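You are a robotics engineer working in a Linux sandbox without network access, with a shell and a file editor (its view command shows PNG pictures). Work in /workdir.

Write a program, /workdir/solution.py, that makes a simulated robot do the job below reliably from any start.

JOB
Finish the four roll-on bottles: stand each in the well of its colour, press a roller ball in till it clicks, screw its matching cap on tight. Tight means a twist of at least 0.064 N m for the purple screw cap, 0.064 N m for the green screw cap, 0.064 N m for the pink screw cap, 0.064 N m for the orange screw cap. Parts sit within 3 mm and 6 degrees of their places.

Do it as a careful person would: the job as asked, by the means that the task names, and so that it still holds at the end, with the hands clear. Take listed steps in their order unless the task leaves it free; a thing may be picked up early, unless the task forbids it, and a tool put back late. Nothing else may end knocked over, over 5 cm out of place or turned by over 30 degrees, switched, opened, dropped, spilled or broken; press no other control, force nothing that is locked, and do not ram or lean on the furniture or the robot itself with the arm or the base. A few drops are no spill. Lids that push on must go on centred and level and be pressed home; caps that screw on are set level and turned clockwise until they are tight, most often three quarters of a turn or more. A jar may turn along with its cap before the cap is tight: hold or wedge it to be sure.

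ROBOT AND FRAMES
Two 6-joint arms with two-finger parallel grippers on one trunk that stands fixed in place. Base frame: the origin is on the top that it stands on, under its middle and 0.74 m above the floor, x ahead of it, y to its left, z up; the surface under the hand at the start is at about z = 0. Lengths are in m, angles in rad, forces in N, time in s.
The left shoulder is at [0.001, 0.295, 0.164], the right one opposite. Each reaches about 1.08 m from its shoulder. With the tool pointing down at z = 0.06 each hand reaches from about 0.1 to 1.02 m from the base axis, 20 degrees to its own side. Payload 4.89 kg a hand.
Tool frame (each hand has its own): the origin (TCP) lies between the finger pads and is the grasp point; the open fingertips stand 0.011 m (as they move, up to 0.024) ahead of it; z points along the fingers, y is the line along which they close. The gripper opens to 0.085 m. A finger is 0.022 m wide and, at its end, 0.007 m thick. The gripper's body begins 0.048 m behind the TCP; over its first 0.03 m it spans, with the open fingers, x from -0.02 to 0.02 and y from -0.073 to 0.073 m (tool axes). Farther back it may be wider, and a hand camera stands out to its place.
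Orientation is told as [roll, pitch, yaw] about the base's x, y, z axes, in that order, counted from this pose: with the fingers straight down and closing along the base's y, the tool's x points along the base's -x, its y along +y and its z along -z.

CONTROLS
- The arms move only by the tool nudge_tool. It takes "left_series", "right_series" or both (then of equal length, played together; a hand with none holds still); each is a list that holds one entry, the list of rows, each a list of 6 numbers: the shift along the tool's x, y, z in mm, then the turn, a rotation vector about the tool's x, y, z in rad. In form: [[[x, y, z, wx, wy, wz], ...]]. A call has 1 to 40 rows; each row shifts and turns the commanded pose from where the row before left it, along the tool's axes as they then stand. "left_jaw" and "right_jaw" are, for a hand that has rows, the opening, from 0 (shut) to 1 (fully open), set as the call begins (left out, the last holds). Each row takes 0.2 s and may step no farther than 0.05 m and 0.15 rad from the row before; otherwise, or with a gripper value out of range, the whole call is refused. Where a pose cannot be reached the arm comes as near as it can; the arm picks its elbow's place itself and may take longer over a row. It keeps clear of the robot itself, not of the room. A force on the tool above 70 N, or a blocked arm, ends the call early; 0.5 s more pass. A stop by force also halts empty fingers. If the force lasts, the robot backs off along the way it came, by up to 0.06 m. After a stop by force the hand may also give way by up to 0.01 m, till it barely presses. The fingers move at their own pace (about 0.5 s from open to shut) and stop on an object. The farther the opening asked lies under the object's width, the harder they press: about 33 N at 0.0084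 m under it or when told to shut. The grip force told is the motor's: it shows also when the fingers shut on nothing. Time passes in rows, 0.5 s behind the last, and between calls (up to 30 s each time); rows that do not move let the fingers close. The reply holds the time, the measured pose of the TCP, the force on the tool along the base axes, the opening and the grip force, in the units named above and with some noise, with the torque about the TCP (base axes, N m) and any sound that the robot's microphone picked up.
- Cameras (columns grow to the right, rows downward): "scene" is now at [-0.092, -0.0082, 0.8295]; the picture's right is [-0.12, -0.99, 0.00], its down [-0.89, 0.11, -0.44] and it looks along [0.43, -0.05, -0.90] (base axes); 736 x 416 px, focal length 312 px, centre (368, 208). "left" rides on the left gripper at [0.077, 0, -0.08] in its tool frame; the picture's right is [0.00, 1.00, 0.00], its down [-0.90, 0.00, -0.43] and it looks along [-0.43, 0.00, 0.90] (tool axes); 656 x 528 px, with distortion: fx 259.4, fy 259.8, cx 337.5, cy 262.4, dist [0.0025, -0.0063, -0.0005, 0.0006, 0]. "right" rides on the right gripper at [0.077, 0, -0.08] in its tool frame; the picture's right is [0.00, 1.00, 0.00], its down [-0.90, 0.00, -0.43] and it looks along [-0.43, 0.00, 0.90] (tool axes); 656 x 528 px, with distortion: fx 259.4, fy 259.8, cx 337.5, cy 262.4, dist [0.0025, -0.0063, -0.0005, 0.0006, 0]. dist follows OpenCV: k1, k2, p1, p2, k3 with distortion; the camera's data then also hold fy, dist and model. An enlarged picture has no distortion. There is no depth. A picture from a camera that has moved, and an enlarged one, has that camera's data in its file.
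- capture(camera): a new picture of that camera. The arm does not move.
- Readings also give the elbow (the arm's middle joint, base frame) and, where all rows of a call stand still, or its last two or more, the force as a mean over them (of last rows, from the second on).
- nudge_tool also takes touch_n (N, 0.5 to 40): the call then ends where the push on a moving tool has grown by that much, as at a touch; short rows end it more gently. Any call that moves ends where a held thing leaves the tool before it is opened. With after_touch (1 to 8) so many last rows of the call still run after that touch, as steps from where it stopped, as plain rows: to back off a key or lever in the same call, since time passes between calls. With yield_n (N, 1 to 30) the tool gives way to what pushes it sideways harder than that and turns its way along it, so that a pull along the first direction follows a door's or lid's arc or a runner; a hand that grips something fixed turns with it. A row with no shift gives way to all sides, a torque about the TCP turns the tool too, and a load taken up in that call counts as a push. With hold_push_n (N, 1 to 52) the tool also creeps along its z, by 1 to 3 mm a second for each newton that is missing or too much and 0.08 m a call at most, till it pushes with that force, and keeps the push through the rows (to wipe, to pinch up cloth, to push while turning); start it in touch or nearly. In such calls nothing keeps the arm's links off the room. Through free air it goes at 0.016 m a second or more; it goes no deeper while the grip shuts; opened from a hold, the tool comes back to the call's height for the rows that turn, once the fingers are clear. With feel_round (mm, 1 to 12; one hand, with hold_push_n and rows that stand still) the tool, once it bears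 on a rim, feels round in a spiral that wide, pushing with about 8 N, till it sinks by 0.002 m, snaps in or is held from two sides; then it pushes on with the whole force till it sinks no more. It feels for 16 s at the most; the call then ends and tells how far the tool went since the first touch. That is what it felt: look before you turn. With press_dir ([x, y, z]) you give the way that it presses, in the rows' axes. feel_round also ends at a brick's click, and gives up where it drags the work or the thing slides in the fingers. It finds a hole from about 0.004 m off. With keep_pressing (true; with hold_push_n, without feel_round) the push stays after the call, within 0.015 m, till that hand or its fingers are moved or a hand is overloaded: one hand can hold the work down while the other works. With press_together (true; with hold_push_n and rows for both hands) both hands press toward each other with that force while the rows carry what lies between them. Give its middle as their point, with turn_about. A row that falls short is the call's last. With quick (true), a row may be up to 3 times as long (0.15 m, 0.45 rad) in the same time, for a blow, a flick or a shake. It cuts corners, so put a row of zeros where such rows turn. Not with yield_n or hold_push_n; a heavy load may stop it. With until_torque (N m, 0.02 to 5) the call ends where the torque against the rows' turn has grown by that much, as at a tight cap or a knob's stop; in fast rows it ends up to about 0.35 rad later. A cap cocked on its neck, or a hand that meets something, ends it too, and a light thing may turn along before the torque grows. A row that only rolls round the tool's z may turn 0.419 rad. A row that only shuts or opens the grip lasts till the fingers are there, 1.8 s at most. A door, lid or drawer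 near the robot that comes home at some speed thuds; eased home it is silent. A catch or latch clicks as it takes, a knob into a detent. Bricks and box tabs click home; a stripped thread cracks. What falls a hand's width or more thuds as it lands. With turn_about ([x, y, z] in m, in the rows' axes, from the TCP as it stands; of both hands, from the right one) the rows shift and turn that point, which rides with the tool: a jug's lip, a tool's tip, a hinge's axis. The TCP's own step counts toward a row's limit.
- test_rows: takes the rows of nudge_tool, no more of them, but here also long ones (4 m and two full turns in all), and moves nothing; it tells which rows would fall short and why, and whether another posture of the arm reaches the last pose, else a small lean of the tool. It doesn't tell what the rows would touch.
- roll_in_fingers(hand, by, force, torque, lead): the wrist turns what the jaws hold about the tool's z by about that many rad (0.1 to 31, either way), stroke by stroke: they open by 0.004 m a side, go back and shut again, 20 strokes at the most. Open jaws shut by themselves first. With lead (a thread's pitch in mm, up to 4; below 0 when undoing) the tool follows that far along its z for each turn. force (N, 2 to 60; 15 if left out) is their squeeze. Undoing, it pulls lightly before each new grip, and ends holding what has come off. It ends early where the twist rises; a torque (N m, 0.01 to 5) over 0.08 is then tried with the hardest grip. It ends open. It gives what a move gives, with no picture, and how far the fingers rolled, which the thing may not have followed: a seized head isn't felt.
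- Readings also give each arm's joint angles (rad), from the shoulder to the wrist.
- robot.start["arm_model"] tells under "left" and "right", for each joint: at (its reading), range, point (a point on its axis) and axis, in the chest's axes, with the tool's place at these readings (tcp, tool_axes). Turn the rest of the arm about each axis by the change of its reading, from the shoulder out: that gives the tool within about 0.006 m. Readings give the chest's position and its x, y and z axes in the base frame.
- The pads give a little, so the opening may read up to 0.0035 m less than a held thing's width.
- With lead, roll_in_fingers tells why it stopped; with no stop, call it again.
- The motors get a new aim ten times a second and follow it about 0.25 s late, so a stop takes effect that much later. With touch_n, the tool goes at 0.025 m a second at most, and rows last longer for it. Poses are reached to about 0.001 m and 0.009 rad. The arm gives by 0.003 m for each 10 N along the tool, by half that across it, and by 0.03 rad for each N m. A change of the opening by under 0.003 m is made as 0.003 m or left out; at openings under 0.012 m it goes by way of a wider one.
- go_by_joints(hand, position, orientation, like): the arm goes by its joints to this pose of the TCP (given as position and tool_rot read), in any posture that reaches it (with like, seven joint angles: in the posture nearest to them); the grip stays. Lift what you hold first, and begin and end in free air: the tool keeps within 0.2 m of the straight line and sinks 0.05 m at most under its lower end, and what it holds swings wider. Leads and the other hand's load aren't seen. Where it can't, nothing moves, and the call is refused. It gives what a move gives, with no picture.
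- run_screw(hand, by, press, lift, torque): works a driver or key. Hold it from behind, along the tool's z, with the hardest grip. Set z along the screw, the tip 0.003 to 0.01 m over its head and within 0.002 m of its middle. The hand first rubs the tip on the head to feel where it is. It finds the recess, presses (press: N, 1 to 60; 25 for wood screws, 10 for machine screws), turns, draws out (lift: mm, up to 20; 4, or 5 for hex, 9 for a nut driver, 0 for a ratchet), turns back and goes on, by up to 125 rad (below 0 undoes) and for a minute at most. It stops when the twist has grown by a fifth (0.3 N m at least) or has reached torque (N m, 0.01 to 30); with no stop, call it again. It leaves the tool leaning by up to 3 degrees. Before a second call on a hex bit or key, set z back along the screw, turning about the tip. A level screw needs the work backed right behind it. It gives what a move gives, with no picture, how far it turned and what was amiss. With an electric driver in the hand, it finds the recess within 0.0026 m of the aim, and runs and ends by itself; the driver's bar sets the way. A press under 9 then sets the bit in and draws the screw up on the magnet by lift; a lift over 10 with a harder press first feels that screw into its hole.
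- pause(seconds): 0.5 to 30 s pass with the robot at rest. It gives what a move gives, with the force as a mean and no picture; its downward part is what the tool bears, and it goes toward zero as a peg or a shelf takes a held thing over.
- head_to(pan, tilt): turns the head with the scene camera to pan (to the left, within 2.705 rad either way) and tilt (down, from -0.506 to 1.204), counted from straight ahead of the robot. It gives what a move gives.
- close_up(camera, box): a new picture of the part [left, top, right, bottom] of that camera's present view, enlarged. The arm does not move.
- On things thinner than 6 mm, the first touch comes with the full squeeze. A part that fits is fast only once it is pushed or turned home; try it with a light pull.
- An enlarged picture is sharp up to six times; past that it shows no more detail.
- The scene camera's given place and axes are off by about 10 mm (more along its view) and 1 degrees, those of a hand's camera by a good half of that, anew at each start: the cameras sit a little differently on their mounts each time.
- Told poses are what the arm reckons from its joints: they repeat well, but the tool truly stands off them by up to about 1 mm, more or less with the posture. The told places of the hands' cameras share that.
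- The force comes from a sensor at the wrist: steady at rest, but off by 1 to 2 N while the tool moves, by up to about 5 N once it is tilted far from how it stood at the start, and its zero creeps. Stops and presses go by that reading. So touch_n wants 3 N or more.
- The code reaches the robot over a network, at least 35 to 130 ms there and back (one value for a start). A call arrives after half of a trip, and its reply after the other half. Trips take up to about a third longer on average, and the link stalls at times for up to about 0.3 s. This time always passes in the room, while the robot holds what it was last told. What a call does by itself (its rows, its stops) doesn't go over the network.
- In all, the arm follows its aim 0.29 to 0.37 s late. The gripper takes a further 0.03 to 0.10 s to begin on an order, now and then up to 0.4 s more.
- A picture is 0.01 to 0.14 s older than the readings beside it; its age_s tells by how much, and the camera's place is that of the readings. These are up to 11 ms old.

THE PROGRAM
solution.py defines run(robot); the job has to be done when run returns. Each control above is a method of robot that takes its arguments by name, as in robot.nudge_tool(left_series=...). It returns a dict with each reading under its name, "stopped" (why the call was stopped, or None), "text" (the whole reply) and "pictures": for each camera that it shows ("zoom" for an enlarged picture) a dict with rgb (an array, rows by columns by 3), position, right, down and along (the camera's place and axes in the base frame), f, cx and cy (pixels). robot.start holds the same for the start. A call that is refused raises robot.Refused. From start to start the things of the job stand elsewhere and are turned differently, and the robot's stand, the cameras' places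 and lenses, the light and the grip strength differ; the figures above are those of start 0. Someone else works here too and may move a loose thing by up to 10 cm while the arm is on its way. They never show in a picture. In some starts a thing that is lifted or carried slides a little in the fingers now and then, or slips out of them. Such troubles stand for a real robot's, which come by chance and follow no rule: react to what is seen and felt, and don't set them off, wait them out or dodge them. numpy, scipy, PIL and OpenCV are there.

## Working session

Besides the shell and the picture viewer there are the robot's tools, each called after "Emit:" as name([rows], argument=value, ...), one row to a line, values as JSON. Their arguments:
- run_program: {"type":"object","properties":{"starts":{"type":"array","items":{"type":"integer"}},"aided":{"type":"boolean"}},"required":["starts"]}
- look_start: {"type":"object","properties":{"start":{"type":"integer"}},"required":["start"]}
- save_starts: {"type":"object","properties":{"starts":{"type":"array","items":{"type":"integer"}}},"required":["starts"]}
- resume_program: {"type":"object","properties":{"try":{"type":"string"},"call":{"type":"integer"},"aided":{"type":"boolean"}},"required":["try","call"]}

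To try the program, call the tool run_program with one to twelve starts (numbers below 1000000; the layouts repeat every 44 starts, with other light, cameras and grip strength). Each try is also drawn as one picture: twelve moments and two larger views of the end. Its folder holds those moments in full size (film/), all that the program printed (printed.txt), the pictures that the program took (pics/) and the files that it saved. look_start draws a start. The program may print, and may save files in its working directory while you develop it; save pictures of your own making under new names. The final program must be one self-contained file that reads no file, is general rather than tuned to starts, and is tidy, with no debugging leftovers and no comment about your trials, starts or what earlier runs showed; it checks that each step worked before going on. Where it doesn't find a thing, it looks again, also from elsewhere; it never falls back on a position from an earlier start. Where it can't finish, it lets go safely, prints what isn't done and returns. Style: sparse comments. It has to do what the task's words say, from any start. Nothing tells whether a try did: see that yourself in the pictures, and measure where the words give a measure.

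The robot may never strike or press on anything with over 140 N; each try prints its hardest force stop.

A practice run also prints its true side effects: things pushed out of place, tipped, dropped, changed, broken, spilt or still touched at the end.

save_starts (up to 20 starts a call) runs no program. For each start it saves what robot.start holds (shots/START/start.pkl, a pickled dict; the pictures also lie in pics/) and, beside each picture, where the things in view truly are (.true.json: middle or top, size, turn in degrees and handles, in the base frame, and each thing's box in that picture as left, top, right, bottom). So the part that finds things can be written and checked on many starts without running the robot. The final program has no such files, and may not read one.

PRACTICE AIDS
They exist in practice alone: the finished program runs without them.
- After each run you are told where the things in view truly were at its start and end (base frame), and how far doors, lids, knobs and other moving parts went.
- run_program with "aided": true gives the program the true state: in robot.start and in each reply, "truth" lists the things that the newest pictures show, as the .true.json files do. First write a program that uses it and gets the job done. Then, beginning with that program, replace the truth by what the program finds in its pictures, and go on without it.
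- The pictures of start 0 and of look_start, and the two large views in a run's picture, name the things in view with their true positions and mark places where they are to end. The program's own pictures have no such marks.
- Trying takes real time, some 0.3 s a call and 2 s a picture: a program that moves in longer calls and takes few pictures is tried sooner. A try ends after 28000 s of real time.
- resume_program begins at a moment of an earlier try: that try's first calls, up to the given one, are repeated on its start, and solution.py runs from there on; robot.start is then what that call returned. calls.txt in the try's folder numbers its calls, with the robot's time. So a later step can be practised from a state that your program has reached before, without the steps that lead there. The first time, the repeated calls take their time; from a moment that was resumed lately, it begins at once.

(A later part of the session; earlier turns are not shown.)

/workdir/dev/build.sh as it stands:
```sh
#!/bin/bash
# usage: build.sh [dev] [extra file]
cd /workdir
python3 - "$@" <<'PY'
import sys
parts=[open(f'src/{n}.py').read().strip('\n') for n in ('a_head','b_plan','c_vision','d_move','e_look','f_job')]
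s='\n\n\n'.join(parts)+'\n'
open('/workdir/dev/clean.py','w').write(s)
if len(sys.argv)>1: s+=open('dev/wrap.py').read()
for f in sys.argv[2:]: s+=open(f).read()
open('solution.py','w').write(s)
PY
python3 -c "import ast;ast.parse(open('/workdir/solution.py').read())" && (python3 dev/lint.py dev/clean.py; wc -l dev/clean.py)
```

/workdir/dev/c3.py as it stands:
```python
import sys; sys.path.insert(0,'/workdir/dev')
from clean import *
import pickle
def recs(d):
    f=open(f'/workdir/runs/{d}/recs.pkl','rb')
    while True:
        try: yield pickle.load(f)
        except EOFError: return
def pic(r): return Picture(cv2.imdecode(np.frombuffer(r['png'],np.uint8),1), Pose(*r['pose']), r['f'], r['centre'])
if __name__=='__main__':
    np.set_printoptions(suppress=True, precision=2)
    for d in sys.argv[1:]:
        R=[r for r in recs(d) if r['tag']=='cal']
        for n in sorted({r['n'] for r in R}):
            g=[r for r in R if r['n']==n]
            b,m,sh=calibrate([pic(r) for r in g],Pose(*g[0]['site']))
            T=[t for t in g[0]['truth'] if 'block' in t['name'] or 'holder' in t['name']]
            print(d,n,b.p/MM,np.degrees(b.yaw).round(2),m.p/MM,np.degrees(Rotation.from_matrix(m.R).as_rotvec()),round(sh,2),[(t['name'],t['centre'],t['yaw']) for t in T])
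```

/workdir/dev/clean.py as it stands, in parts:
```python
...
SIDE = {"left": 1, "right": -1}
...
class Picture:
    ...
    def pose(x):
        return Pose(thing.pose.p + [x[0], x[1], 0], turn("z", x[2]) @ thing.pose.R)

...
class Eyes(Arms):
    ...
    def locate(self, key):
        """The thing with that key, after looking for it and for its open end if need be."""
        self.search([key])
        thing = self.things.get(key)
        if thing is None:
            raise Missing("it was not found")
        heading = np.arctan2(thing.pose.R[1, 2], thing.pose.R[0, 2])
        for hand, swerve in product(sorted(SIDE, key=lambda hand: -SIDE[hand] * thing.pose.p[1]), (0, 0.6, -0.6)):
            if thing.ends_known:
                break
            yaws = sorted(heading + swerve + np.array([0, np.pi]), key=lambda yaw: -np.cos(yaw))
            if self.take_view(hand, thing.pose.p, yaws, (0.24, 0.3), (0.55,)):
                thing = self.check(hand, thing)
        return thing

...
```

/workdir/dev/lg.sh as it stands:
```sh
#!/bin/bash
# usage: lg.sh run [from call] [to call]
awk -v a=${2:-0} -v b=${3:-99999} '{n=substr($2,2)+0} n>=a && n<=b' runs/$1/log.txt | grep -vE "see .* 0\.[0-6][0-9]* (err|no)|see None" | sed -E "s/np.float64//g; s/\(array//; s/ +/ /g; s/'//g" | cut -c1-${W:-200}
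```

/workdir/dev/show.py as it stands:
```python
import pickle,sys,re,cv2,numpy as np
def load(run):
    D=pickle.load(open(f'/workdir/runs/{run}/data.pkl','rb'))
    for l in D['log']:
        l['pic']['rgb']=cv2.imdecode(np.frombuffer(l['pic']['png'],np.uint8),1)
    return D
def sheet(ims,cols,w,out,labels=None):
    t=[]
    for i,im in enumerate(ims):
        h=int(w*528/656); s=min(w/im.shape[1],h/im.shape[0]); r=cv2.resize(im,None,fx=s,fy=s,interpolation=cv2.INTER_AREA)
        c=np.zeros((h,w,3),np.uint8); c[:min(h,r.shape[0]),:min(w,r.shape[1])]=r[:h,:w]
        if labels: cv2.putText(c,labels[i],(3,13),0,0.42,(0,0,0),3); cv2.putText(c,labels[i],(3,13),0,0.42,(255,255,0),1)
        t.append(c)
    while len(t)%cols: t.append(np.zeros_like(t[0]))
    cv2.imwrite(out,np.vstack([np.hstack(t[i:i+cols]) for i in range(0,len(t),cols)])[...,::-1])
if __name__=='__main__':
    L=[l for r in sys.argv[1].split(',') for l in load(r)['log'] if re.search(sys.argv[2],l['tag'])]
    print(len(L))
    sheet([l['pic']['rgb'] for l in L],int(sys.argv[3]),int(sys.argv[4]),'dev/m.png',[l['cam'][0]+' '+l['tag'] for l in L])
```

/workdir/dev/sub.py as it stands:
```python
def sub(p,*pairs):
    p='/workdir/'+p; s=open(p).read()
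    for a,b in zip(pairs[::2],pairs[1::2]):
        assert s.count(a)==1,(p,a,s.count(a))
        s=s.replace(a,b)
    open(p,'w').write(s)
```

Emit:
run_program(starts=[112,113,114,115,116,117,118,119,120,121,122,123], aided=false)

```text
start 112: the program ran to its end; ended at 704 s after 503 calls; force stops 0; side effects: none; picture: runs/038_start112/film.png
truly, at the start (base frame, m): lavender oil bottle middle [0.358, 0.06, 0.048], turned -129.0 degrees; mint oil bottle middle [0.114, 0.157, 0.048], turned 5.0 degrees; rose oil bottle middle [0.351, -0.035, 0.048], turned 38.0 degrees; orange oil bottle middle [0.395, -0.153, 0.048], turned -124.0 degrees; roller ball middle [0.406, -0.244, 0.031], turned -77.0 degrees; purple screw cap middle [0.21, -0.419, 0.016], turned -144.0 degrees; roller ball middle [0.416, -0.287, 0.031], turned -77.0 degrees; green screw cap middle [0.257, -0.353, 0.024], turned -167.0 degrees; roller ball middle [0.427, -0.331, 0.031], turned -77.0 degrees; pink screw cap middle [0.362, -0.462, 0.012], turned -92.0 degrees; roller ball middle [0.437, -0.375, 0.031], turned -77.0 degrees; orange screw cap middle [0.385, -0.332, 0.024], turned 119.0 degrees; roll-on bottle leaflet middle [0.552, -0.044, 0.133], turned -79.0 degrees; capping block middle [0.281, -0.101, 0.03], turned -77.0 degrees; grey work board middle [0.3, -0.096, 0.014], turned -77.0 degrees
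truly, at the end (base frame, m): lavender oil bottle middle [0.262, -0.019, 0.06], turned -170.0 degrees; mint oil bottle middle [0.274, -0.074, 0.06], turned 10.0 degrees; rose oil bottle middle [0.287, -0.128, 0.06], turned 10.0 degrees; orange oil bottle middle [0.3, -0.183, 0.06], turned -170.0 degrees; roller ball middle [0.262, -0.019, 0.098], turned -67.0 degrees; purple screw cap middle [0.262, -0.019, 0.098], turned 133.0 degrees; roller ball middle [0.274, -0.074, 0.098], turned -67.0 degrees; green screw cap middle [0.274, -0.074, 0.098], turned -62.0 degrees; roller ball middle [0.287, -0.128, 0.098], turned -77.0 degrees; pink screw cap middle [0.287, -0.128, 0.098], turned -122.0 degrees; roller ball middle [0.3, -0.183, 0.098], turned -66.0 degrees; orange screw cap middle [0.3, -0.183, 0.098], turned 62.0 degrees; capping block middle [0.281, -0.101, 0.03], turned -77.0 degrees; grey work board middle [0.3, -0.096, 0.014], turned -77.0 degrees; roll-on bottle leaflet middle [0.552, -0.044, 0.133], turned -79.0 degrees
56s #63 purple bottle: stopped in row 5 (left hand): the held thing left the tool; the commanded pose is now the measured one
643s #460 orange cap: it did not go into its seat
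t 704.1 calls 503 real 1920

start 113: the program ran to its end; ended at 619 s after 413 calls; force stops 0; side effects: none; picture: runs/038_start113/film.png
truly, at the start (base frame, m): lavender oil bottle middle [0.198, 0.308, 0.048], turned -65.0 degrees; mint oil bottle middle [0.255, 0.29, 0.048], turned 130.0 degrees; rose oil bottle middle [0.364, 0.398, 0.013], turned 160.0 degrees; orange oil bottle middle [0.188, 0.161, 0.048], turned -170.0 degrees; roller ball middle [0.403, -0.18, 0.031], turned -80.0 degrees; purple screw cap middle [0.385, -0.065, 0.024], turned 163.0 degrees; roller ball middle [0.411, -0.224, 0.031], turned -80.0 degrees; green screw cap middle [0.222, -0.135, 0.024], turned 79.0 degrees; roller ball middle [0.419, -0.269, 0.031], turned -80.0 degrees; pink screw cap middle [0.183, 0.042, 0.024], turned 140.0 degrees; roller ball middle [0.427, -0.313, 0.031], turned -80.0 degrees; orange screw cap middle [0.234, -0.207, 0.024], turned -50.0 degrees; roll-on bottle leaflet middle [0.572, 0.042, 0.133], turned -79.0 degrees; capping block middle [0.285, -0.031, 0.03], turned -80.0 degrees; grey work board middle [0.305, -0.028, 0.014], turned -80.0 degrees
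truly, at the end (base frame, m): lavender oil bottle middle [0.27, 0.052, 0.06], turned -83.0 degrees; mint oil bottle middle [0.28, -0.004, 0.06], turned 97.0 degrees; rose oil bottle middle [0.29, -0.059, 0.06], turned 7.0 degrees; orange oil bottle middle [0.3, -0.114, 0.06], turned -172.0 degrees; roller ball middle [0.27, 0.052, 0.098], turned -43.0 degrees; purple screw cap middle [0.27, 0.052, 0.098], turned 93.0 degrees; green screw cap middle [0.28, -0.004, 0.098], turned 35.0 degrees; pink screw cap middle [0.29, -0.059, 0.098], turned -169.0 degrees; roller ball middle [0.3, -0.114, 0.098], turned -73.0 degrees; orange screw cap middle [0.3, -0.114, 0.098], turned -15.0 degrees; capping block middle [0.285, -0.031, 0.03], turned -80.0 degrees; grey work board middle [0.305, -0.028, 0.014], turned -80.0 degrees; roll-on bottle leaflet middle [0.572, 0.042, 0.133], turned -79.0 degrees
t 618.8 calls 413 real 1646

start 114: the program ran to its end; ended at 655 s after 519 calls; force stops 0; side effects: none; picture: runs/038_start114/film.png
truly, at the start (base frame, m): lavender oil bottle middle [0.339, 0.384, 0.048], turned -130.0 degrees; mint oil bottle middle [0.212, 0.114, 0.048], turned -40.0 degrees; rose oil bottle middle [0.376, 0.186, 0.048], turned 85.0 degrees; orange oil bottle middle [0.268, 0.198, 0.048], turned 84.0 degrees; roller ball middle [0.421, -0.121, 0.031], turned -80.0 degrees; purple screw cap middle [0.237, -0.055, 0.024], turned -154.0 degrees; roller ball middle [0.429, -0.165, 0.031], turned -80.0 degrees; green screw cap middle [0.375, 0.026, 0.024], turned -150.0 degrees; roller ball middle [0.437, -0.209, 0.031], turned -80.0 degrees; pink screw cap middle [0.399, 0.14, 0.024], turned -50.0 degrees; roller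 ball middle [0.444, -0.254, 0.031], turned -80.0 degrees; orange screw cap middle [0.506, -0.259, 0.024], turned -124.0 degrees; roll-on bottle leaflet middle [0.594, 0.088, 0.133], turned -81.0 degrees; capping block middle [0.303, 0.029, 0.03], turned -80.0 degrees; grey work board middle [0.323, 0.032, 0.014], turned -80.0 degrees
truly, at the end (base frame, m): lavender oil bottle middle [0.289, 0.111, 0.06], turned -173.0 degrees; mint oil bottle middle [0.299, 0.056, 0.06], turned -83.0 degrees; rose oil bottle middle [0.309, 0.001, 0.06], turned 7.0 degrees; orange oil bottle middle [0.318, -0.054, 0.06], turned 7.0 degrees; purple screw cap middle [0.289, 0.111, 0.098], turned -34.0 degrees; green screw cap middle [0.299, 0.056, 0.098], turned -126.0 degrees; roller ball middle [0.309, 0.001, 0.098], turned -43.0 degrees; pink screw cap middle [0.309, 0.001, 0.098], turned 24.0 degrees; orange screw cap middle [0.318, -0.054, 0.098], turned 18.0 degrees; capping block middle [0.304, 0.028, 0.03], turned -80.0 degrees; grey work board middle [0.323, 0.032, 0.014], turned -80.0 degrees; roll-on bottle leaflet middle [0.594, 0.088, 0.133], turned -81.0 degrees
493s #417 green cap: no way to it was found
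t 654.7 calls 519 real 1791

start 115: the program ran to its end; ended at 609 s after 417 calls; force stops 0; side effects: none; picture: runs/038_start115/film.png
truly, at the start (base frame, m): lavender oil bottle middle [0.317, -0.063, 0.048], turned -11.0 degrees; mint oil bottle middle [0.391, 0.037, 0.048], turned -112.0 degrees; rose oil bottle middle [0.489, 0.28, 0.013], turned -106.0 degrees; orange oil bottle middle [0.148, 0.096, 0.048], turned 23.0 degrees; roller ball middle [0.315, -0.136, 0.031], turned -98.0 degrees; purple screw cap middle [0.143, -0.079, 0.024], turned 178.0 degrees; roller ball middle [0.309, -0.181, 0.031], turned -98.0 degrees; green screw cap middle [0.389, -0.021, 0.024], turned -140.0 degrees; roller ball middle [0.303, -0.225, 0.031], turned -98.0 degrees; pink screw cap middle [0.356, -0.117, 0.024], turned -2.0 degrees; roller ball middle [0.297, -0.27, 0.031], turned -98.0 degrees; orange screw cap middle [0.232, -0.182, 0.024], turned -16.0 degrees; roll-on bottle leaflet middle [0.538, -0.002, 0.133], turned -98.0 degrees; capping block middle [0.248, 0.042, 0.03], turned -98.0 degrees; grey work board middle [0.268, 0.039, 0.014], turned -98.0 degrees
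truly, at the end (base frame, m): lavender oil bottle middle [0.26, 0.125, 0.06], turned -11.0 degrees; mint oil bottle middle [0.252, 0.07, 0.06], turned -101.0 degrees; rose oil bottle middle [0.245, 0.014, 0.06], turned -11.0 degrees; orange oil bottle middle [0.237, -0.041, 0.06], turned -11.0 degrees; purple screw cap middle [0.26, 0.125, 0.098], turned -98.0 degrees; green screw cap middle [0.252, 0.07, 0.098], turned -150.0 degrees; pink screw cap middle [0.245, 0.014, 0.098], turned -107.0 degrees; roller ball middle [0.237, -0.041, 0.098], turned -78.0 degrees; orange screw cap middle [0.237, -0.041, 0.098], turned -90.0 degrees; capping block middle [0.249, 0.042, 0.03], turned -98.0 degrees; grey work board middle [0.268, 0.039, 0.014], turned -98.0 degrees; roll-on bottle leaflet middle [0.538, -0.002, 0.133], turned -98.0 degrees
t 608.6 calls 417 real 1648

start 116: the program ran to its end; ended at 719 s after 485 calls; force stops 0; side effects: none; picture: runs/038_start116/film.png
truly, at the start (base frame, m): lavender oil bottle middle [0.11, -0.022, 0.013], turned -98.0 degrees; mint oil bottle middle [0.186, 0.263, 0.048], turned 91.0 degrees; rose oil bottle middle [0.362, 0.399, 0.048], turned -146.0 degrees; orange oil bottle middle [0.271, 0.22, 0.048], turned 44.0 degrees; roller ball middle [0.398, -0.119, 0.031], turned -80.0 degrees; purple screw cap middle [0.366, -0.062, 0.024], turned 169.0 degrees; roller ball middle [0.406, -0.163, 0.031], turned -80.0 degrees; green screw cap middle [0.199, 0.07, 0.024], turned -82.0 degrees; roller ball middle [0.413, -0.207, 0.031], turned -80.0 degrees; pink screw cap middle [0.338, -0.157, 0.024], turned 171.0 degrees; roller ball middle [0.421, -0.252, 0.031], turned -80.0 degrees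; orange screw cap middle [0.086, -0.193, 0.012], turned -178.0 degrees; roll-on bottle leaflet middle [0.573, 0.016, 0.133], turned -83.0 degrees; capping block middle [0.281, 0.031, 0.03], turned -80.0 degrees; grey work board middle [0.301, 0.035, 0.014], turned -80.0 degrees
truly, at the end (base frame, m): lavender oil bottle middle [0.267, 0.114, 0.06], turned 7.0 degrees; mint oil bottle middle [0.276, 0.059, 0.06], turned 97.0 degrees; rose oil bottle middle [0.286, 0.004, 0.06], turned -173.0 degrees; orange oil bottle middle [0.295, -0.051, 0.06], turned 7.0 degrees; roller ball middle [0.267, 0.114, 0.098], turned -74.0 degrees; purple screw cap middle [0.267, 0.114, 0.098], turned -157.0 degrees; roller ball middle [0.276, 0.059, 0.098], turned -73.0 degrees; green screw cap middle [0.276, 0.059, 0.098], turned -12.0 degrees; roller ball middle [0.286, 0.004, 0.098], turned -74.0 degrees; pink screw cap middle [0.286, 0.004, 0.098], turned 98.0 degrees; roller ball middle [0.295, -0.051, 0.098], turned -74.0 degrees; orange screw cap middle [0.295, -0.051, 0.098], turned -177.0 degrees; capping block middle [0.281, 0.031, 0.03], turned -80.0 degrees; grey work board middle [0.301, 0.035, 0.014], turned -80.0 degrees; roll-on bottle leaflet middle [0.573, 0.016, 0.133], turned -83.0 degrees
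199s #155 purple bottle: it slipped in the fingers
t 718.8 calls 485 real 1925

start 117: the program ran to its end; ended at 695 s after 457 calls; force stops 0; side effects: none; picture: runs/038_start117/film.png
truly, at the start (base frame, m): lavender oil bottle middle [0.239, -0.074, 0.048], turned 128.0 degrees; mint oil bottle middle [0.322, 0.238, 0.048], turned -58.0 degrees; rose oil bottle middle [0.151, 0.169, 0.048], turned 144.0 degrees; orange oil bottle middle [0.373, 0.126, 0.048], turned -29.0 degrees; roller ball middle [0.427, -0.164, 0.031], turned -78.0 degrees; purple screw cap middle [0.236, -0.353, 0.016], turned -135.0 degrees; roller ball middle [0.436, -0.208, 0.031], turned -78.0 degrees; green screw cap middle [0.419, -0.309, 0.024], turned 95.0 degrees; roller ball middle [0.445, -0.252, 0.031], turned -78.0 degrees; pink screw cap middle [0.144, -0.044, 0.012], turned 24.0 degrees; roller ball middle [0.455, -0.296, 0.031], turned -78.0 degrees; orange screw cap middle [0.4, -0.023, 0.024], turned 116.0 degrees; roll-on bottle leaflet middle [0.604, -0.052, 0.133], turned -79.0 degrees; capping block middle [0.304, -0.019, 0.03], turned -78.0 degrees; grey work board middle [0.324, -0.015, 0.014], turned -78.0 degrees
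truly, at the end (base frame, m): lavender oil bottle middle [0.287, 0.063, 0.06], turned 99.0 degrees; mint oil bottle middle [0.299, 0.008, 0.06], turned -81.0 degrees; rose oil bottle middle [0.31, -0.046, 0.06], turned 99.0 degrees; orange oil bottle middle [0.322, -0.101, 0.06], turned -81.0 degrees; roller ball middle [0.287, 0.063, 0.098], turned -44.0 degrees; purple screw cap middle [0.287, 0.063, 0.098], turned -45.0 degrees; roller ball middle [0.299, 0.008, 0.098], turned -40.0 degrees; green screw cap middle [0.299, 0.008, 0.098], turned 42.0 degrees; roller ball middle [0.31, -0.046, 0.098], turned -39.0 degrees; pink screw cap middle [0.31, -0.046, 0.098], turned 11.0 degrees; roller ball middle [0.322, -0.101, 0.098], turned -129.0 degrees; orange screw cap middle [0.322, -0.101, 0.098], turned -18.0 degrees; capping block middle [0.304, -0.019, 0.03], turned -78.0 degrees; grey work board middle [0.324, -0.015, 0.014], turned -78.0 degrees; roll-on bottle leaflet middle [0.604, -0.052, 0.133], turned -79.0 degrees
t 695.2 calls 457 real 1850

start 118: the program ran to its end; ended at 719 s after 497 calls; force stops 0; side effects: none; picture: runs/038_start118/film.png
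truly, at the start (base frame, m): lavender oil bottle middle [0.062, 0.224, 0.013], turned 177.0 degrees; mint oil bottle middle [0.141, 0.293, 0.048], turned -58.0 degrees; rose oil bottle middle [0.186, 0.302, 0.048], turned 96.0 degrees; orange oil bottle middle [0.063, 0.129, 0.013], turned 122.0 degrees; roller ball middle [0.342, -0.181, 0.031], turned -88.0 degrees; purple screw cap middle [0.361, -0.361, 0.024], turned 175.0 degrees; roller ball middle [0.343, -0.226, 0.031], turned -88.0 degrees; green screw cap middle [0.238, -0.419, 0.012], turned 86.0 degrees; roller ball middle [0.345, -0.271, 0.031], turned -88.0 degrees; pink screw cap middle [0.255, -0.248, 0.024], turned -142.0 degrees; roller ball middle [0.346, -0.316, 0.031], turned -88.0 degrees; orange screw cap middle [0.208, -0.26, 0.024], turned 176.0 degrees; roll-on bottle leaflet middle [0.52, 0.058, 0.133], turned -86.0 degrees; grey work board middle [0.266, -0.016, 0.014], turned -88.0 degrees; capping block middle [0.246, -0.017, 0.03], turned -88.0 degrees
truly, at the end (base frame, m): lavender oil bottle middle [0.243, 0.067, 0.06], turned -91.0 degrees; mint oil bottle middle [0.245, 0.011, 0.06], turned -91.0 degrees; rose oil bottle middle [0.247, -0.045, 0.06], turned 89.0 degrees; orange oil bottle middle [0.249, -0.101, 0.06], turned -91.0 degrees; purple screw cap middle [0.243, 0.067, 0.098], turned 125.0 degrees; green screw cap middle [0.245, 0.011, 0.098], turned -128.0 degrees; pink screw cap middle [0.247, -0.045, 0.098], turned -8.0 degrees; roller ball middle [0.249, -0.101, 0.098], turned -59.0 degrees; orange screw cap middle [0.249, -0.101, 0.098], turned 155.0 degrees; capping block middle [0.246, -0.017, 0.03], turned -88.0 degrees; grey work board middle [0.266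, -0.016, 0.014], turned -88.0 degrees; roll-on bottle leaflet middle [0.52, 0.058, 0.133], turned -86.0 degrees
657s #456 orange cap: stopped in row 7 (right hand): the held thing left the tool; the commanded pose is now the measured one
t 718.7 calls 497 real 1949

start 119: the program ran to its end; ended at 690 s after 458 calls; force stops 0; side effects: none; picture: runs/038_start119/film.png
truly, at the start (base frame, m): lavender oil bottle middle [0.494, 0.303, 0.048], turned -117.0 degrees; mint oil bottle middle [0.45, 0.122, 0.048], turned -160.0 degrees; rose oil bottle middle [0.486, 0.377, 0.048], turned 23.0 degrees; orange oil bottle middle [0.474, 0.073, 0.048], turned 55.0 degrees; roller ball middle [0.405, -0.123, 0.031], turned -96.0 degrees; purple screw cap middle [0.3, -0.205, 0.024], turned -83.0 degrees; roller ball middle [0.4, -0.168, 0.031], turned -96.0 degrees; green screw cap middle [0.322, -0.29, 0.024], turned -21.0 degrees; roller ball middle [0.396, -0.212, 0.031], turned -96.0 degrees; pink screw cap middle [0.439, -0.033, 0.024], turned 130.0 degrees; roller ball middle [0.391, -0.257, 0.031], turned -96.0 degrees; orange screw cap middle [0.225, -0.153, 0.024], turned 89.0 degrees; roll-on bottle leaflet middle [0.606, 0.047, 0.133], turned -95.0 degrees; capping block middle [0.332, 0.053, 0.03], turned -96.0 degrees; grey work board middle [0.352, 0.051, 0.014], turned -96.0 degrees
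truly, at the end (base frame, m): lavender oil bottle middle [0.34, 0.136, 0.06], turned -99.0 degrees; mint oil bottle middle [0.335, 0.081, 0.06], turned 171.0 degrees; rose oil bottle middle [0.329, 0.025, 0.06], turned -8.0 degrees; orange oil bottle middle [0.324, -0.031, 0.06], turned -8.0 degrees; roller ball middle [0.34, 0.136, 0.098], turned -44.0 degrees; purple screw cap middle [0.34, 0.136, 0.098], turned -137.0 degrees; green screw cap middle [0.335, 0.081, 0.098], turned -100.0 degrees; pink screw cap middle [0.329, 0.025, 0.098], turned -4.0 degrees; roller ball middle [0.324, -0.031, 0.098], turned -44.0 degrees; orange screw cap middle [0.324, -0.031, 0.098], turned 137.0 degrees; capping block middle [0.332, 0.053, 0.03], turned -96.0 degrees; grey work board middle [0.352, 0.051, 0.014], turned -96.0 degrees; roll-on bottle leaflet middle [0.606, 0.047, 0.133], turned -95.0 degrees
241s #206 purple cap: stopped in row 11 (right hand): the held thing left the tool; the commanded pose is now the measured one
t 690.3 calls 458 real 1801

start 120: the program ran to its end; ended at 694 s after 471 calls; force stops 0; side effects: none; picture: runs/038_start120/film.png
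truly, at the start (base frame, m): lavender oil bottle middle [0.213, 0.274, 0.048], turned 17.0 degrees; mint oil bottle middle [0.424, 0.205, 0.048], turned -40.0 degrees; rose oil bottle middle [0.211, 0.361, 0.048], turned -4.0 degrees; orange oil bottle middle [0.131, 0.173, 0.013], turned 87.0 degrees; roller ball middle [0.422, -0.09, 0.031], turned -82.0 degrees; purple screw cap middle [0.209, -0.006, 0.024], turned -59.0 degrees; roller ball middle [0.428, -0.134, 0.031], turned -82.0 degrees; green screw cap middle [0.539, -0.168, 0.012], turned 44.0 degrees; roller ball middle [0.434, -0.179, 0.031], turned -82.0 degrees; pink screw cap middle [0.264, -0.176, 0.024], turned 18.0 degrees; roller ball middle [0.44, -0.223, 0.031], turned -82.0 degrees; orange screw cap middle [0.436, -0.016, 0.024], turned -69.0 degrees; roll-on bottle leaflet middle [0.596, 0.09, 0.133], turned -81.0 degrees; capping block middle [0.311, 0.064, 0.03], turned -82.0 degrees; grey work board middle [0.33, 0.067, 0.014], turned -82.0 degrees
truly, at the end (base frame, m): lavender oil bottle middle [0.3, 0.148, 0.06], turned 5.0 degrees; mint oil bottle middle [0.307, 0.092, 0.06], turned -85.0 degrees; rose oil bottle middle [0.315, 0.037, 0.06], turned 5.0 degrees; orange oil bottle middle [0.322, -0.019, 0.06], turned 95.0 degrees; purple screw cap middle [0.3, 0.148, 0.098], turned 108.0 degrees; green screw cap middle [0.307, 0.092, 0.098], turned 29.0 degrees; pink screw cap middle [0.315, 0.037, 0.098], turned 8.0 degrees; roller ball middle [0.322, -0.019, 0.098], turned -48.0 degrees; orange screw cap middle [0.322, -0.019, 0.098], turned -158.0 degrees; capping block middle [0.311, 0.064, 0.03], turned -82.0 degrees; grey work board middle [0.331, 0.067, 0.014], turned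 -82.0 degrees; roll-on bottle leaflet middle [0.596, 0.09, 0.133], turned -81.0 degrees
121s #105 pink bottle: it is no longer where it was
t 693.5 calls 471 real 1850

start 121: the program ran to its end; ended at 705 s after 446 calls; force stops 0; side effects: none; picture: runs/038_start121/film.png
truly, at the start (base frame, m): lavender oil bottle middle [0.344, 0.366, 0.048], turned 168.0 degrees; mint oil bottle middle [0.208, 0.299, 0.048], turned 8.0 degrees; rose oil bottle middle [0.285, -0.014, 0.048], turned -6.0 degrees; orange oil bottle middle [0.144, 0.28, 0.048], turned 103.0 degrees; roller ball middle [0.255, -0.133, 0.031], turned -102.0 degrees; purple screw cap middle [0.207, -0.13, 0.024], turned 160.0 degrees; roller ball middle [0.245, -0.177, 0.031], turned -102.0 degrees; green screw cap middle [-0.004, -0.282, 0.012], turned 155.0 degrees; roller ball middle [0.236, -0.221, 0.031], turned -102.0 degrees; pink screw cap middle [0.101, -0.056, 0.024], turned 174.0 degrees; roller ball middle [0.226, -0.265, 0.031], turned -102.0 degrees; orange screw cap middle [0.305, -0.162, 0.024], turned 112.0 degrees; roll-on bottle leaflet middle [0.478, -0.017, 0.133], turned -104.0 degrees; capping block middle [0.202, 0.049, 0.03], turned -102.0 degrees; grey work board middle [0.221, 0.045, 0.014], turned -102.0 degrees
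truly, at the end (base frame, m): lavender oil bottle middle [0.219, 0.131, 0.06], turned 165.0 degrees; mint oil bottle middle [0.208, 0.077, 0.06], turned 75.0 degrees; rose oil bottle middle [0.196, 0.022, 0.06], turned -14.0 degrees; orange oil bottle middle [0.184, -0.033, 0.06], turned 75.0 degrees; roller ball middle [0.219, 0.131, 0.098], turned -92.0 degrees; purple screw cap middle [0.219, 0.131, 0.098], turned -101.0 degrees; green screw cap middle [0.208, 0.077, 0.098], turned -119.0 degrees; pink screw cap middle [0.196, 0.022, 0.098], turned -114.0 degrees; roller ball middle [0.184, -0.033, 0.098], turned -57.0 degrees; orange screw cap middle [0.184, -0.033, 0.098], turned 9.0 degrees; capping block middle [0.202, 0.049, 0.03], turned -102.0 degrees; grey work board middle [0.221, 0.045, 0.014], turned -102.0 degrees; roll-on bottle leaflet middle [0.478, -0.017, 0.133], turned -104.0 degrees
213s #168 roller ball: stopped in row 4 (left hand): the held thing left the tool; the commanded pose is now the measured one
t 704.9 calls 446 real 1848

start 122: the program ran to its end; ended at 670 s after 431 calls; force stops 0; side effects: none; picture: runs/038_start122/film.png
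truly, at the start (base frame, m): lavender oil bottle middle [0.36, 0.161, 0.048], turned 111.0 degrees; mint oil bottle middle [0.398, 0.477, 0.048], turned 89.0 degrees; rose oil bottle middle [0.304, 0.384, 0.048], turned 171.0 degrees; orange oil bottle middle [0.409, 0.415, 0.048], turned 86.0 degrees; roller ball middle [0.409, -0.04, 0.031], turned -82.0 degrees; purple screw cap middle [0.239, -0.208, 0.024], turned -65.0 degrees; roller ball middle [0.415, -0.085, 0.031], turned -82.0 degrees; green screw cap middle [0.383, 0.067, 0.024], turned -164.0 degrees; roller ball middle [0.421, -0.129, 0.031], turned -82.0 degrees; pink screw cap middle [0.293, -0.138, 0.024], turned -102.0 degrees; roller ball middle [0.427, -0.174, 0.031], turned -82.0 degrees; orange screw cap middle [0.417, -0.249, 0.016], turned -106.0 degrees; roll-on bottle leaflet middle [0.582, 0.136, 0.133], turned -82.0 degrees; capping block middle [0.296, 0.113, 0.03], turned -82.0 degrees; grey work board middle [0.316, 0.116, 0.014], turned -82.0 degrees
truly, at the end (base frame, m): lavender oil bottle middle [0.285, 0.196, 0.06], turned 95.0 degrees; mint oil bottle middle [0.292, 0.141, 0.06], turned 5.0 degrees; rose oil bottle middle [0.3, 0.086, 0.06], turned -174.0 degrees; orange oil bottle middle [0.308, 0.03, 0.06], turned 5.0 degrees; purple screw cap middle [0.285, 0.196, 0.098], turned -34.0 degrees; green screw cap middle [0.292, 0.141, 0.098], turned -138.0 degrees; pink screw cap middle [0.3, 0.086, 0.098], turned -131.0 degrees; roller ball middle [0.308, 0.03, 0.098], turned -46.0 degrees; orange screw cap middle [0.308, 0.03, 0.098], turned 137.0 degrees; capping block middle [0.296, 0.113, 0.03], turned -82.0 degrees; grey work board middle [0.316, 0.116, 0.014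], turned -82.0 degrees; roll-on bottle leaflet middle [0.582, 0.136, 0.133], turned -82.0 degrees
t 669.7 calls 431 real 1773

start 123: the program ran to its end; ended at 670 s after 446 calls; force stops 0; side effects: none; picture: runs/038_start123/film.png
truly, at the start (base frame, m): lavender oil bottle middle [0.326, 0.12, 0.048], turned -56.0 degrees; mint oil bottle middle [0.22, 0.246, 0.048], turned -18.0 degrees; rose oil bottle middle [0.339, 0.257, 0.048], turned 38.0 degrees; orange oil bottle middle [0.222, 0.388, 0.013], turned 7.0 degrees; roller ball middle [0.407, -0.162, 0.031], turned -76.0 degrees; purple screw cap middle [0.448, -0.156, 0.024], turned 61.0 degrees; roller ball middle [0.419, -0.205, 0.031], turned -76.0 degrees; green screw cap middle [0.238, -0.31, 0.024], turned 69.0 degrees; roller ball middle [0.43, -0.249, 0.031], turned -76.0 degrees; pink screw cap middle [0.347, -0.314, 0.024], turned -163.0 degrees; roller ball middle [0.441, -0.292, 0.031], turned -76.0 degrees; orange screw cap middle [0.198, -0.028, 0.024], turned -82.0 degrees; roll-on bottle leaflet middle [0.563, 0.031, 0.133], turned -78.0 degrees; capping block middle [0.279, -0.022, 0.03], turned -76.0 degrees; grey work board middle [0.298, -0.017, 0.014], turned -76.0 degrees
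truly, at the end (base frame, m): lavender oil bottle middle [0.258, 0.059, 0.06], turned -78.0 degrees; mint oil bottle middle [0.272, 0.005, 0.06], turned -78.0 degrees; rose oil bottle middle [0.286, -0.049, 0.06], turned 12.0 degrees; orange oil bottle middle [0.3, -0.103, 0.06], turned -78.0 degrees; roller ball middle [0.258, 0.059, 0.098], turned -94.0 degrees; purple screw cap middle [0.258, 0.059, 0.098], turned -1.0 degrees; roller ball middle [0.272, 0.005, 0.098], turned -64.0 degrees; green screw cap middle [0.272, 0.005, 0.098], turned -137.0 degrees; pink screw cap middle [0.286, -0.049, 0.098], turned -52.0 degrees; roller ball middle [0.3, -0.103, 0.098], turned -64.0 degrees; orange screw cap middle [0.3, -0.103, 0.098], turned -41.0 degrees; capping block middle [0.279, -0.022, 0.03], turned -76.0 degrees; grey work board middle [0.298, -0.017, 0.014], turned -76.0 degrees; roll-on bottle leaflet middle [0.563, 0.031, 0.133], turned -78.0 degrees
328s #237 green cap: it is no longer where it was
t 670.4 calls 446 real 1739
```

```bash
cd /workdir && W=130 dev/lg.sh 038_start112 425 475 | cut -c1-130; echo; W=130 dev/lg.sh 038_start114 330 430 | cut -c1-120 | head -50
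```

```text
 595.2 #425 put_down right tip
 603.9 #428 r 19 {touch_n: 4} [348.1 87. 38.1] F [-0.6, 0.6, 2.6] Tz 0.13 w 0.0236 [stopped in row 18 (right hand): the force on t
 606.5 #430 plan orange cap upright seat right cost 0.4 down -1.0 cpu 0.0
 609.9 #434 see (orange cap, upright) 0.97 no truth
 609.9 #434 plan orange cap upright seat right cost -1.4 down -1.0 cpu 0.0
 614.4 #437 r 11 {touch_n: 7} [347.8 70.3 47. ] F [0.2, 0.8, 0.7] Tz 0.01 w 0.0396 []
 617.0 #439 screw_cap right
 619.4 #442 seated orange bottle [ 0.2 -0.1 0. ] 0.0 0.84 no truth
 621.6 #443 r 21 {touch_n: 4} [ 300.4 -182.5 158.2] F [0.0, 1.2, 0.6] Tz 0.0 w 0.0236 [stopped in row 7 (right hand): the force on
 624.0 #445 r 18 {touch_n: 4} [ 302.8 -180.9 157.5] F [0.7, 0.3, -0.3] Tz 0.0 w 0.0236 [stopped in row 4 (right hand): the force o
 626.7 #447 r 18 {touch_n: 4} [ 297.3 -182.2 153.8] F [-0.3, 0.1, 1.0] Tz 0.0 w 0.0236 [stopped in row 4 (right hand): the force o
 629.3 #449 r 17 {touch_n: 4} [ 301.5 -184.8 153.5] F [0.8, 0.5, 0.2] Tz 0.0 w 0.0236 [stopped in row 4 (right hand): the force on
 631.9 #451 r 17 {touch_n: 4} [ 299.3 -178.8 153.1] F [1.0, 0.1, -0.1] Tz 0.0 w 0.0236 [stopped in row 4 (right hand): the force o
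 634.5 #453 r 17 {touch_n: 4} [ 304.4 -183.4 153.4] F [0.2, -0.2, 0.0] Tz 0.0 w 0.0236 [stopped in row 3 (right hand): the force o
 637.0 #455 r 17 {touch_n: 4} [ 298.6 -185.5 156.1] F [0.2, 0.5, -0.5] Tz 0.0 w 0.0236 [stopped in row 3 (right hand): the force o
 639.8 #457 r 18 {touch_n: 4} [ 302.9 -177.8 151.6] F [0.0, 0.0, 0.4] Tz 0.01 w 0.0236 [stopped in row 5 (right hand): the force o
 642.1 #459 r 17 {touch_n: 4} [ 296.7 -179. 156.8] F [0.8, 0.2, 0.8] Tz 0.0 w 0.0236 [stopped in row 3 (right hand): the force on 
 643.2 #460 PRINT orange cap: it did not go into its seat
 643.2 #460 empty_hands
 643.2 #460 put_down right shift
 648.3 #463 r 19 {touch_n: 4} [ 315. -307.7 63.1] F [0.4, 0.8, 0.6] Tz 0.0 w 0.0236 [stopped in row 10 (right hand): the force on 
 650.8 #465 plan orange cap upright seat right cost -1.2 down -1.0 cpu 0.0
 651.9 #469 see (orange cap, upright) 0.97 no truth
 651.9 #469 plan orange cap upright seat right cost 0.4 down -1.0 cpu 0.0
 653.5 #473 see (orange cap, upright) 0.98 no truth
 653.5 #473 plan orange cap upright seat right cost -1.1 down -1.0 cpu 0.0

 421.3 #331 see (green cap, lying) 0.84 no truth
 425.4 #333 view left True [13.1 69.4 24. ]
 425.4 #334 see (green cap, upright) 0.81 no truth
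 425.4 #334 plan green cap upright seat left cost 0.3 down -1.0 cpu 0.0
 428.3 #338 see (green cap, lying) 0.85 no truth
 431.2 #340 view left True [13.1 68.7 24. ]
 431.2 #341 see (green cap, upright) 0.78 no truth
 431.2 #341 plan green cap upright seat left cost 0.3 down -1.0 cpu 0.0
 434.1 #345 see (green cap, lying) 0.85 no truth
 437.0 #347 view left True [13. 69.1 24. ]
 437.0 #348 see (green cap, upright) 0.8 no truth
 437.0 #348 plan green cap upright seat left cost 0.3 down -1.0 cpu 0.0
 440.1 #352 see (green cap, lying) 0.85 no truth
 443.3 #354 view left True [13. 69.3 24. ]
 443.3 #355 see (green cap, upright) 0.83 no truth
 443.3 #355 plan green cap upright seat left cost 0.3 down -1.0 cpu 0.0
 446.1 #359 see (green cap, lying) 0.85 no truth
 449.1 #361 view left True [13.2 69.1 24. ]
 449.1 #362 see (green cap, upright) 0.81 no truth
 449.1 #362 plan green cap upright seat left cost 0.3 down -1.0 cpu 0.0
 452.0 #366 see (green cap, lying) 0.84 no truth
 454.9 #368 view left True [12.8 69.1 24. ]
 454.9 #369 see (green cap, upright) 0.8 no truth
 454.9 #369 plan green cap upright seat left cost 0.3 down -1.0 cpu 0.0
 457.8 #373 see (green cap, lying) 0.84 no truth
 460.8 #375 view left True [13.1 69.1 24. ]
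 460.8 #376 see (green cap, upright) 0.81 no truth
 460.8 #376 plan green cap upright seat left cost 0.3 down -1.0 cpu 0.0
 463.6 #382 see (green cap, lying) 0.84 no truth
 467.9 #384 view left True [12.9 68.9 24. ]
 467.9 #385 see (green cap, upright) 0.8 no truth
 467.9 #385 plan green cap upright seat left cost 0.3 down -1.0 cpu 0.0
 470.7 #389 see (green cap, lying) 0.83 no truth
 473.7 #391 view left True [13.1 68.9 24. ]
 473.7 #392 see (green cap, upright) 0.8 no truth
 473.7 #392 plan green cap upright seat left cost 0.3 down -1.0 cpu 0.0
 476.5 #396 see (green cap, lying) 0.85 no truth
 479.5 #398 view left True [13.1 68.7 24. ]
 479.5 #399 see (green cap, upright) 0.78 no truth
 479.5 #399 plan green cap upright seat left cost 0.3 down -1.0 cpu 0.0
 482.2 #405 see (green cap, lying) 0.84 no truth
 486.1 #407 view left True [13. 68.9 24. ]
 486.1 #408 see (green cap, upright) 0.8 no truth
 486.1 #408 plan green cap upright seat left cost 0.3 down -1.0 cpu 0.0
 488.8 #414 see (green cap, lying) 0.83 no truth
 492.9 #416 view left True [13.1 69.2 24. ]
 492.9 #417 see (green cap, upright) 0.79 no truth
 492.9 #417 PRINT green cap: no way to it was found
 492.9 #417 empty_hands
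 492.9 #417 plan green cap upright seat left cost 0.3 down -1.0 cpu 0.0
```

```bash
cd /workdir && W=130 dev/lg.sh 038_start114 300 331 | cut -c1-120 | grep -v " l 4 \| r 4 "; echo ...; W=130 dev/lg.sh 038_start114 418 436 | cut -c1-120; cat dev/h1.py; python3 dev/h1.py 038_start114:331,334,338,341
```

```text
 392.3 #301 r 22 {until_torque: 0.12} [289.3 111. 116.8] F [-1.1, 1.5, -0.1] Tz -0.11 w 0.0236 [stopped in row 10 (right
 399.2 #306 work_on (cap, 1) is_due
 406.4 #310 view left True [13.6 71.1 24. ]
 406.4 #311 see (green cap, upright) 0.84 no truth
 406.4 #311 plan green cap upright seat left cost 0.3 down -1.0 cpu 0.0
 409.4 #315 see (green cap, lying) 0.84 no truth
 412.6 #317 view left True [12.8 68.9 24. ]
 412.6 #318 see (green cap, upright) 0.82 no truth
 412.6 #318 plan green cap upright seat left cost 0.3 down -1.0 cpu 0.0
 415.4 #322 see (green cap, lying) 0.83 no truth
 418.4 #324 view left True [13.1 69.2 24. ]
 418.4 #325 see (green cap, upright) 0.8 no truth
 418.4 #325 plan green cap upright seat left cost 0.3 down -1.0 cpu 0.0
 421.3 #331 see (green cap, lying) 0.84 no truth
...
 494.7 #423 see (green cap, lying) 0.84 no truth
 494.7 #423 plan green cap lying tip left cost 1.8 down -0.87 cpu 0.2
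 502.8 #427 see (green cap, lying) 0.97 no truth
 502.8 #427 plan green cap lying tip left cost -0.2 down -0.87 cpu 0.1
 507.5 #430 l 12 {touch_n: 7} [381.8 34. 41.3] F [-0.1, 1.8, -1.2] Tz 0.11 w 0.04 []
 510.0 #432 put_down left tip
 519.2 #435 l 19 {touch_n: 4} [338.6 292.1 36.6] F [-0.7, 1.1, -0.7] Tz -0.05 w 0.0232 [stopped in row 18 (left hand): t
import sys; sys.path.insert(0,'/workdir/dev')
from c3 import *
from show import sheet
def draw(p,t,im,col):
    for sh,pts in patches(t,p.pose.p):
        if sh!='glass': cv2.polylines(im,[cv2.convexHull(p.project(t.pose.to_world(pts)).round().astype(np.int32))],True,col,1,cv2.LINE_AA)
    return im
def T(t): return Thing(t[0],t[1],Pose(t[2],t[3]))
if __name__=='__main__':
    ims=[];lab=[]
    for a in sys.argv[1:]:
        d,ns=a.split(':'); ns=[int(n) for n in ns.split(',')]
        for r in recs(d):
            if r['n'] in ns:
                p=pic(r); im=p.rgb.copy()
                if r['tag']=='held':
                    load=T(r['load']); draw(p,replace(load,pose=Pose(*r['tool'])@load.pose),im,(0,255,255))
                if r.get('thing'): draw(p,T(r['thing']),im,(255,255,0))
                ims.append(im); lab.append(f"{d} {r['n']} {r['tag']} {r.get('score',0):.2f}")
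    sheet(ims,3 if len(ims)<=9 else 4,500 if len(ims)<=9 else 400,'dev/m.png',lab)
```

View /workdir/dev/m.png

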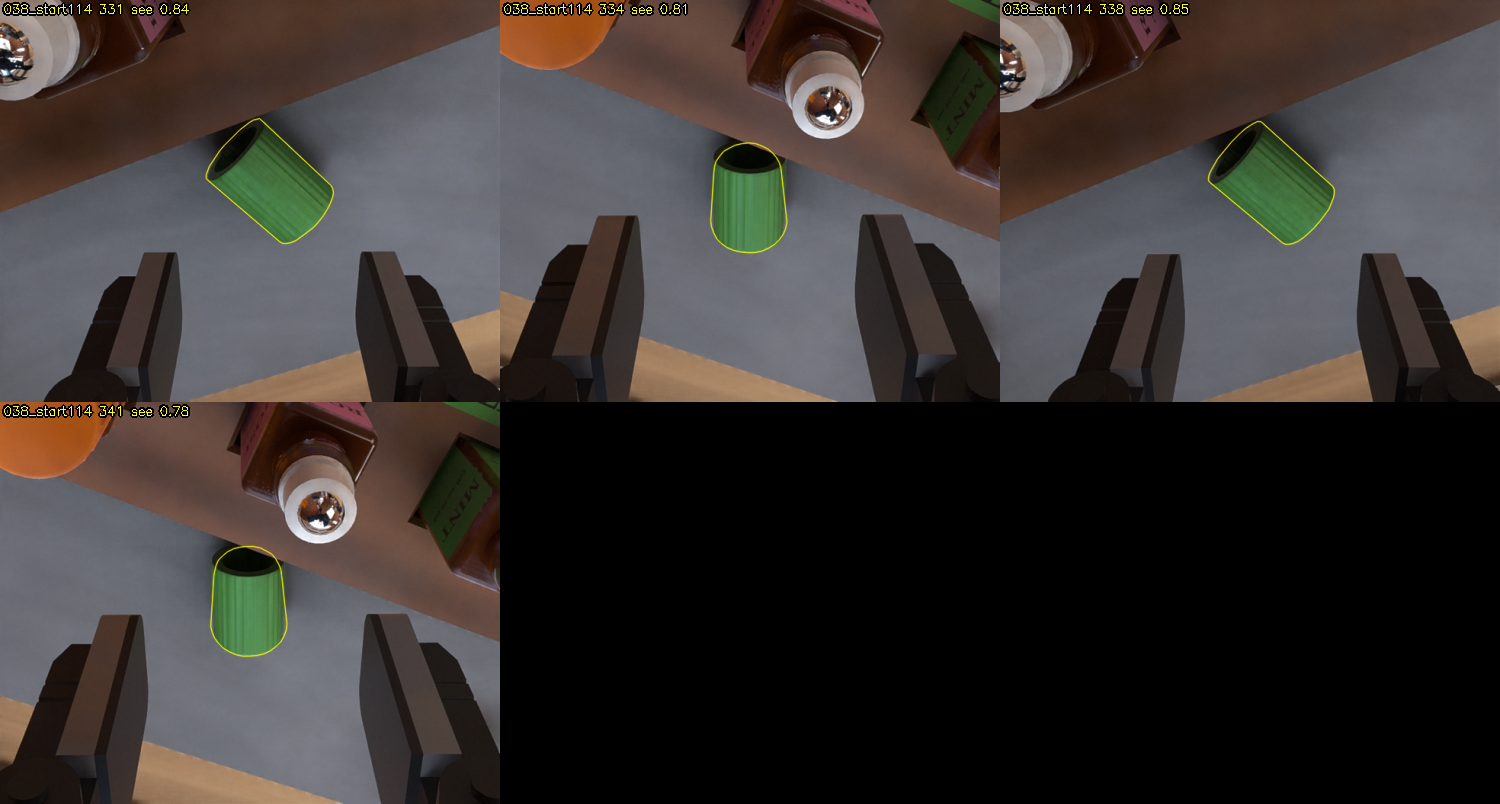

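```bash
cd /workdir && python3 - <<'EOF'
import sys; sys.path.insert(0,'dev')
from sub import sub
sub('src/e_look.py',
'''        for hand, swerve in product(sorted(SIDE, key=lambda hand: -SIDE[hand] * thing.pose.p[1]), (0, 0.6, -0.6)):
''',
'''        swerves = self.rng.permutation([0.3, -0.3, 0.5, -0.5])      # straight along its axis, a lying cap looks like a standing one
        for hand, swerve in product(sorted(SIDE, key=lambda hand: -SIDE[hand] * thing.pose.p[1]), swerves):
''')
EOF
dev/build.sh dev; awk 'length>125' dev/clean.py | wc -l; awk 'length>120' dev/clean.py | wc -l
```

```text
longest line 133
1768 dev/clean.py
14
36
```

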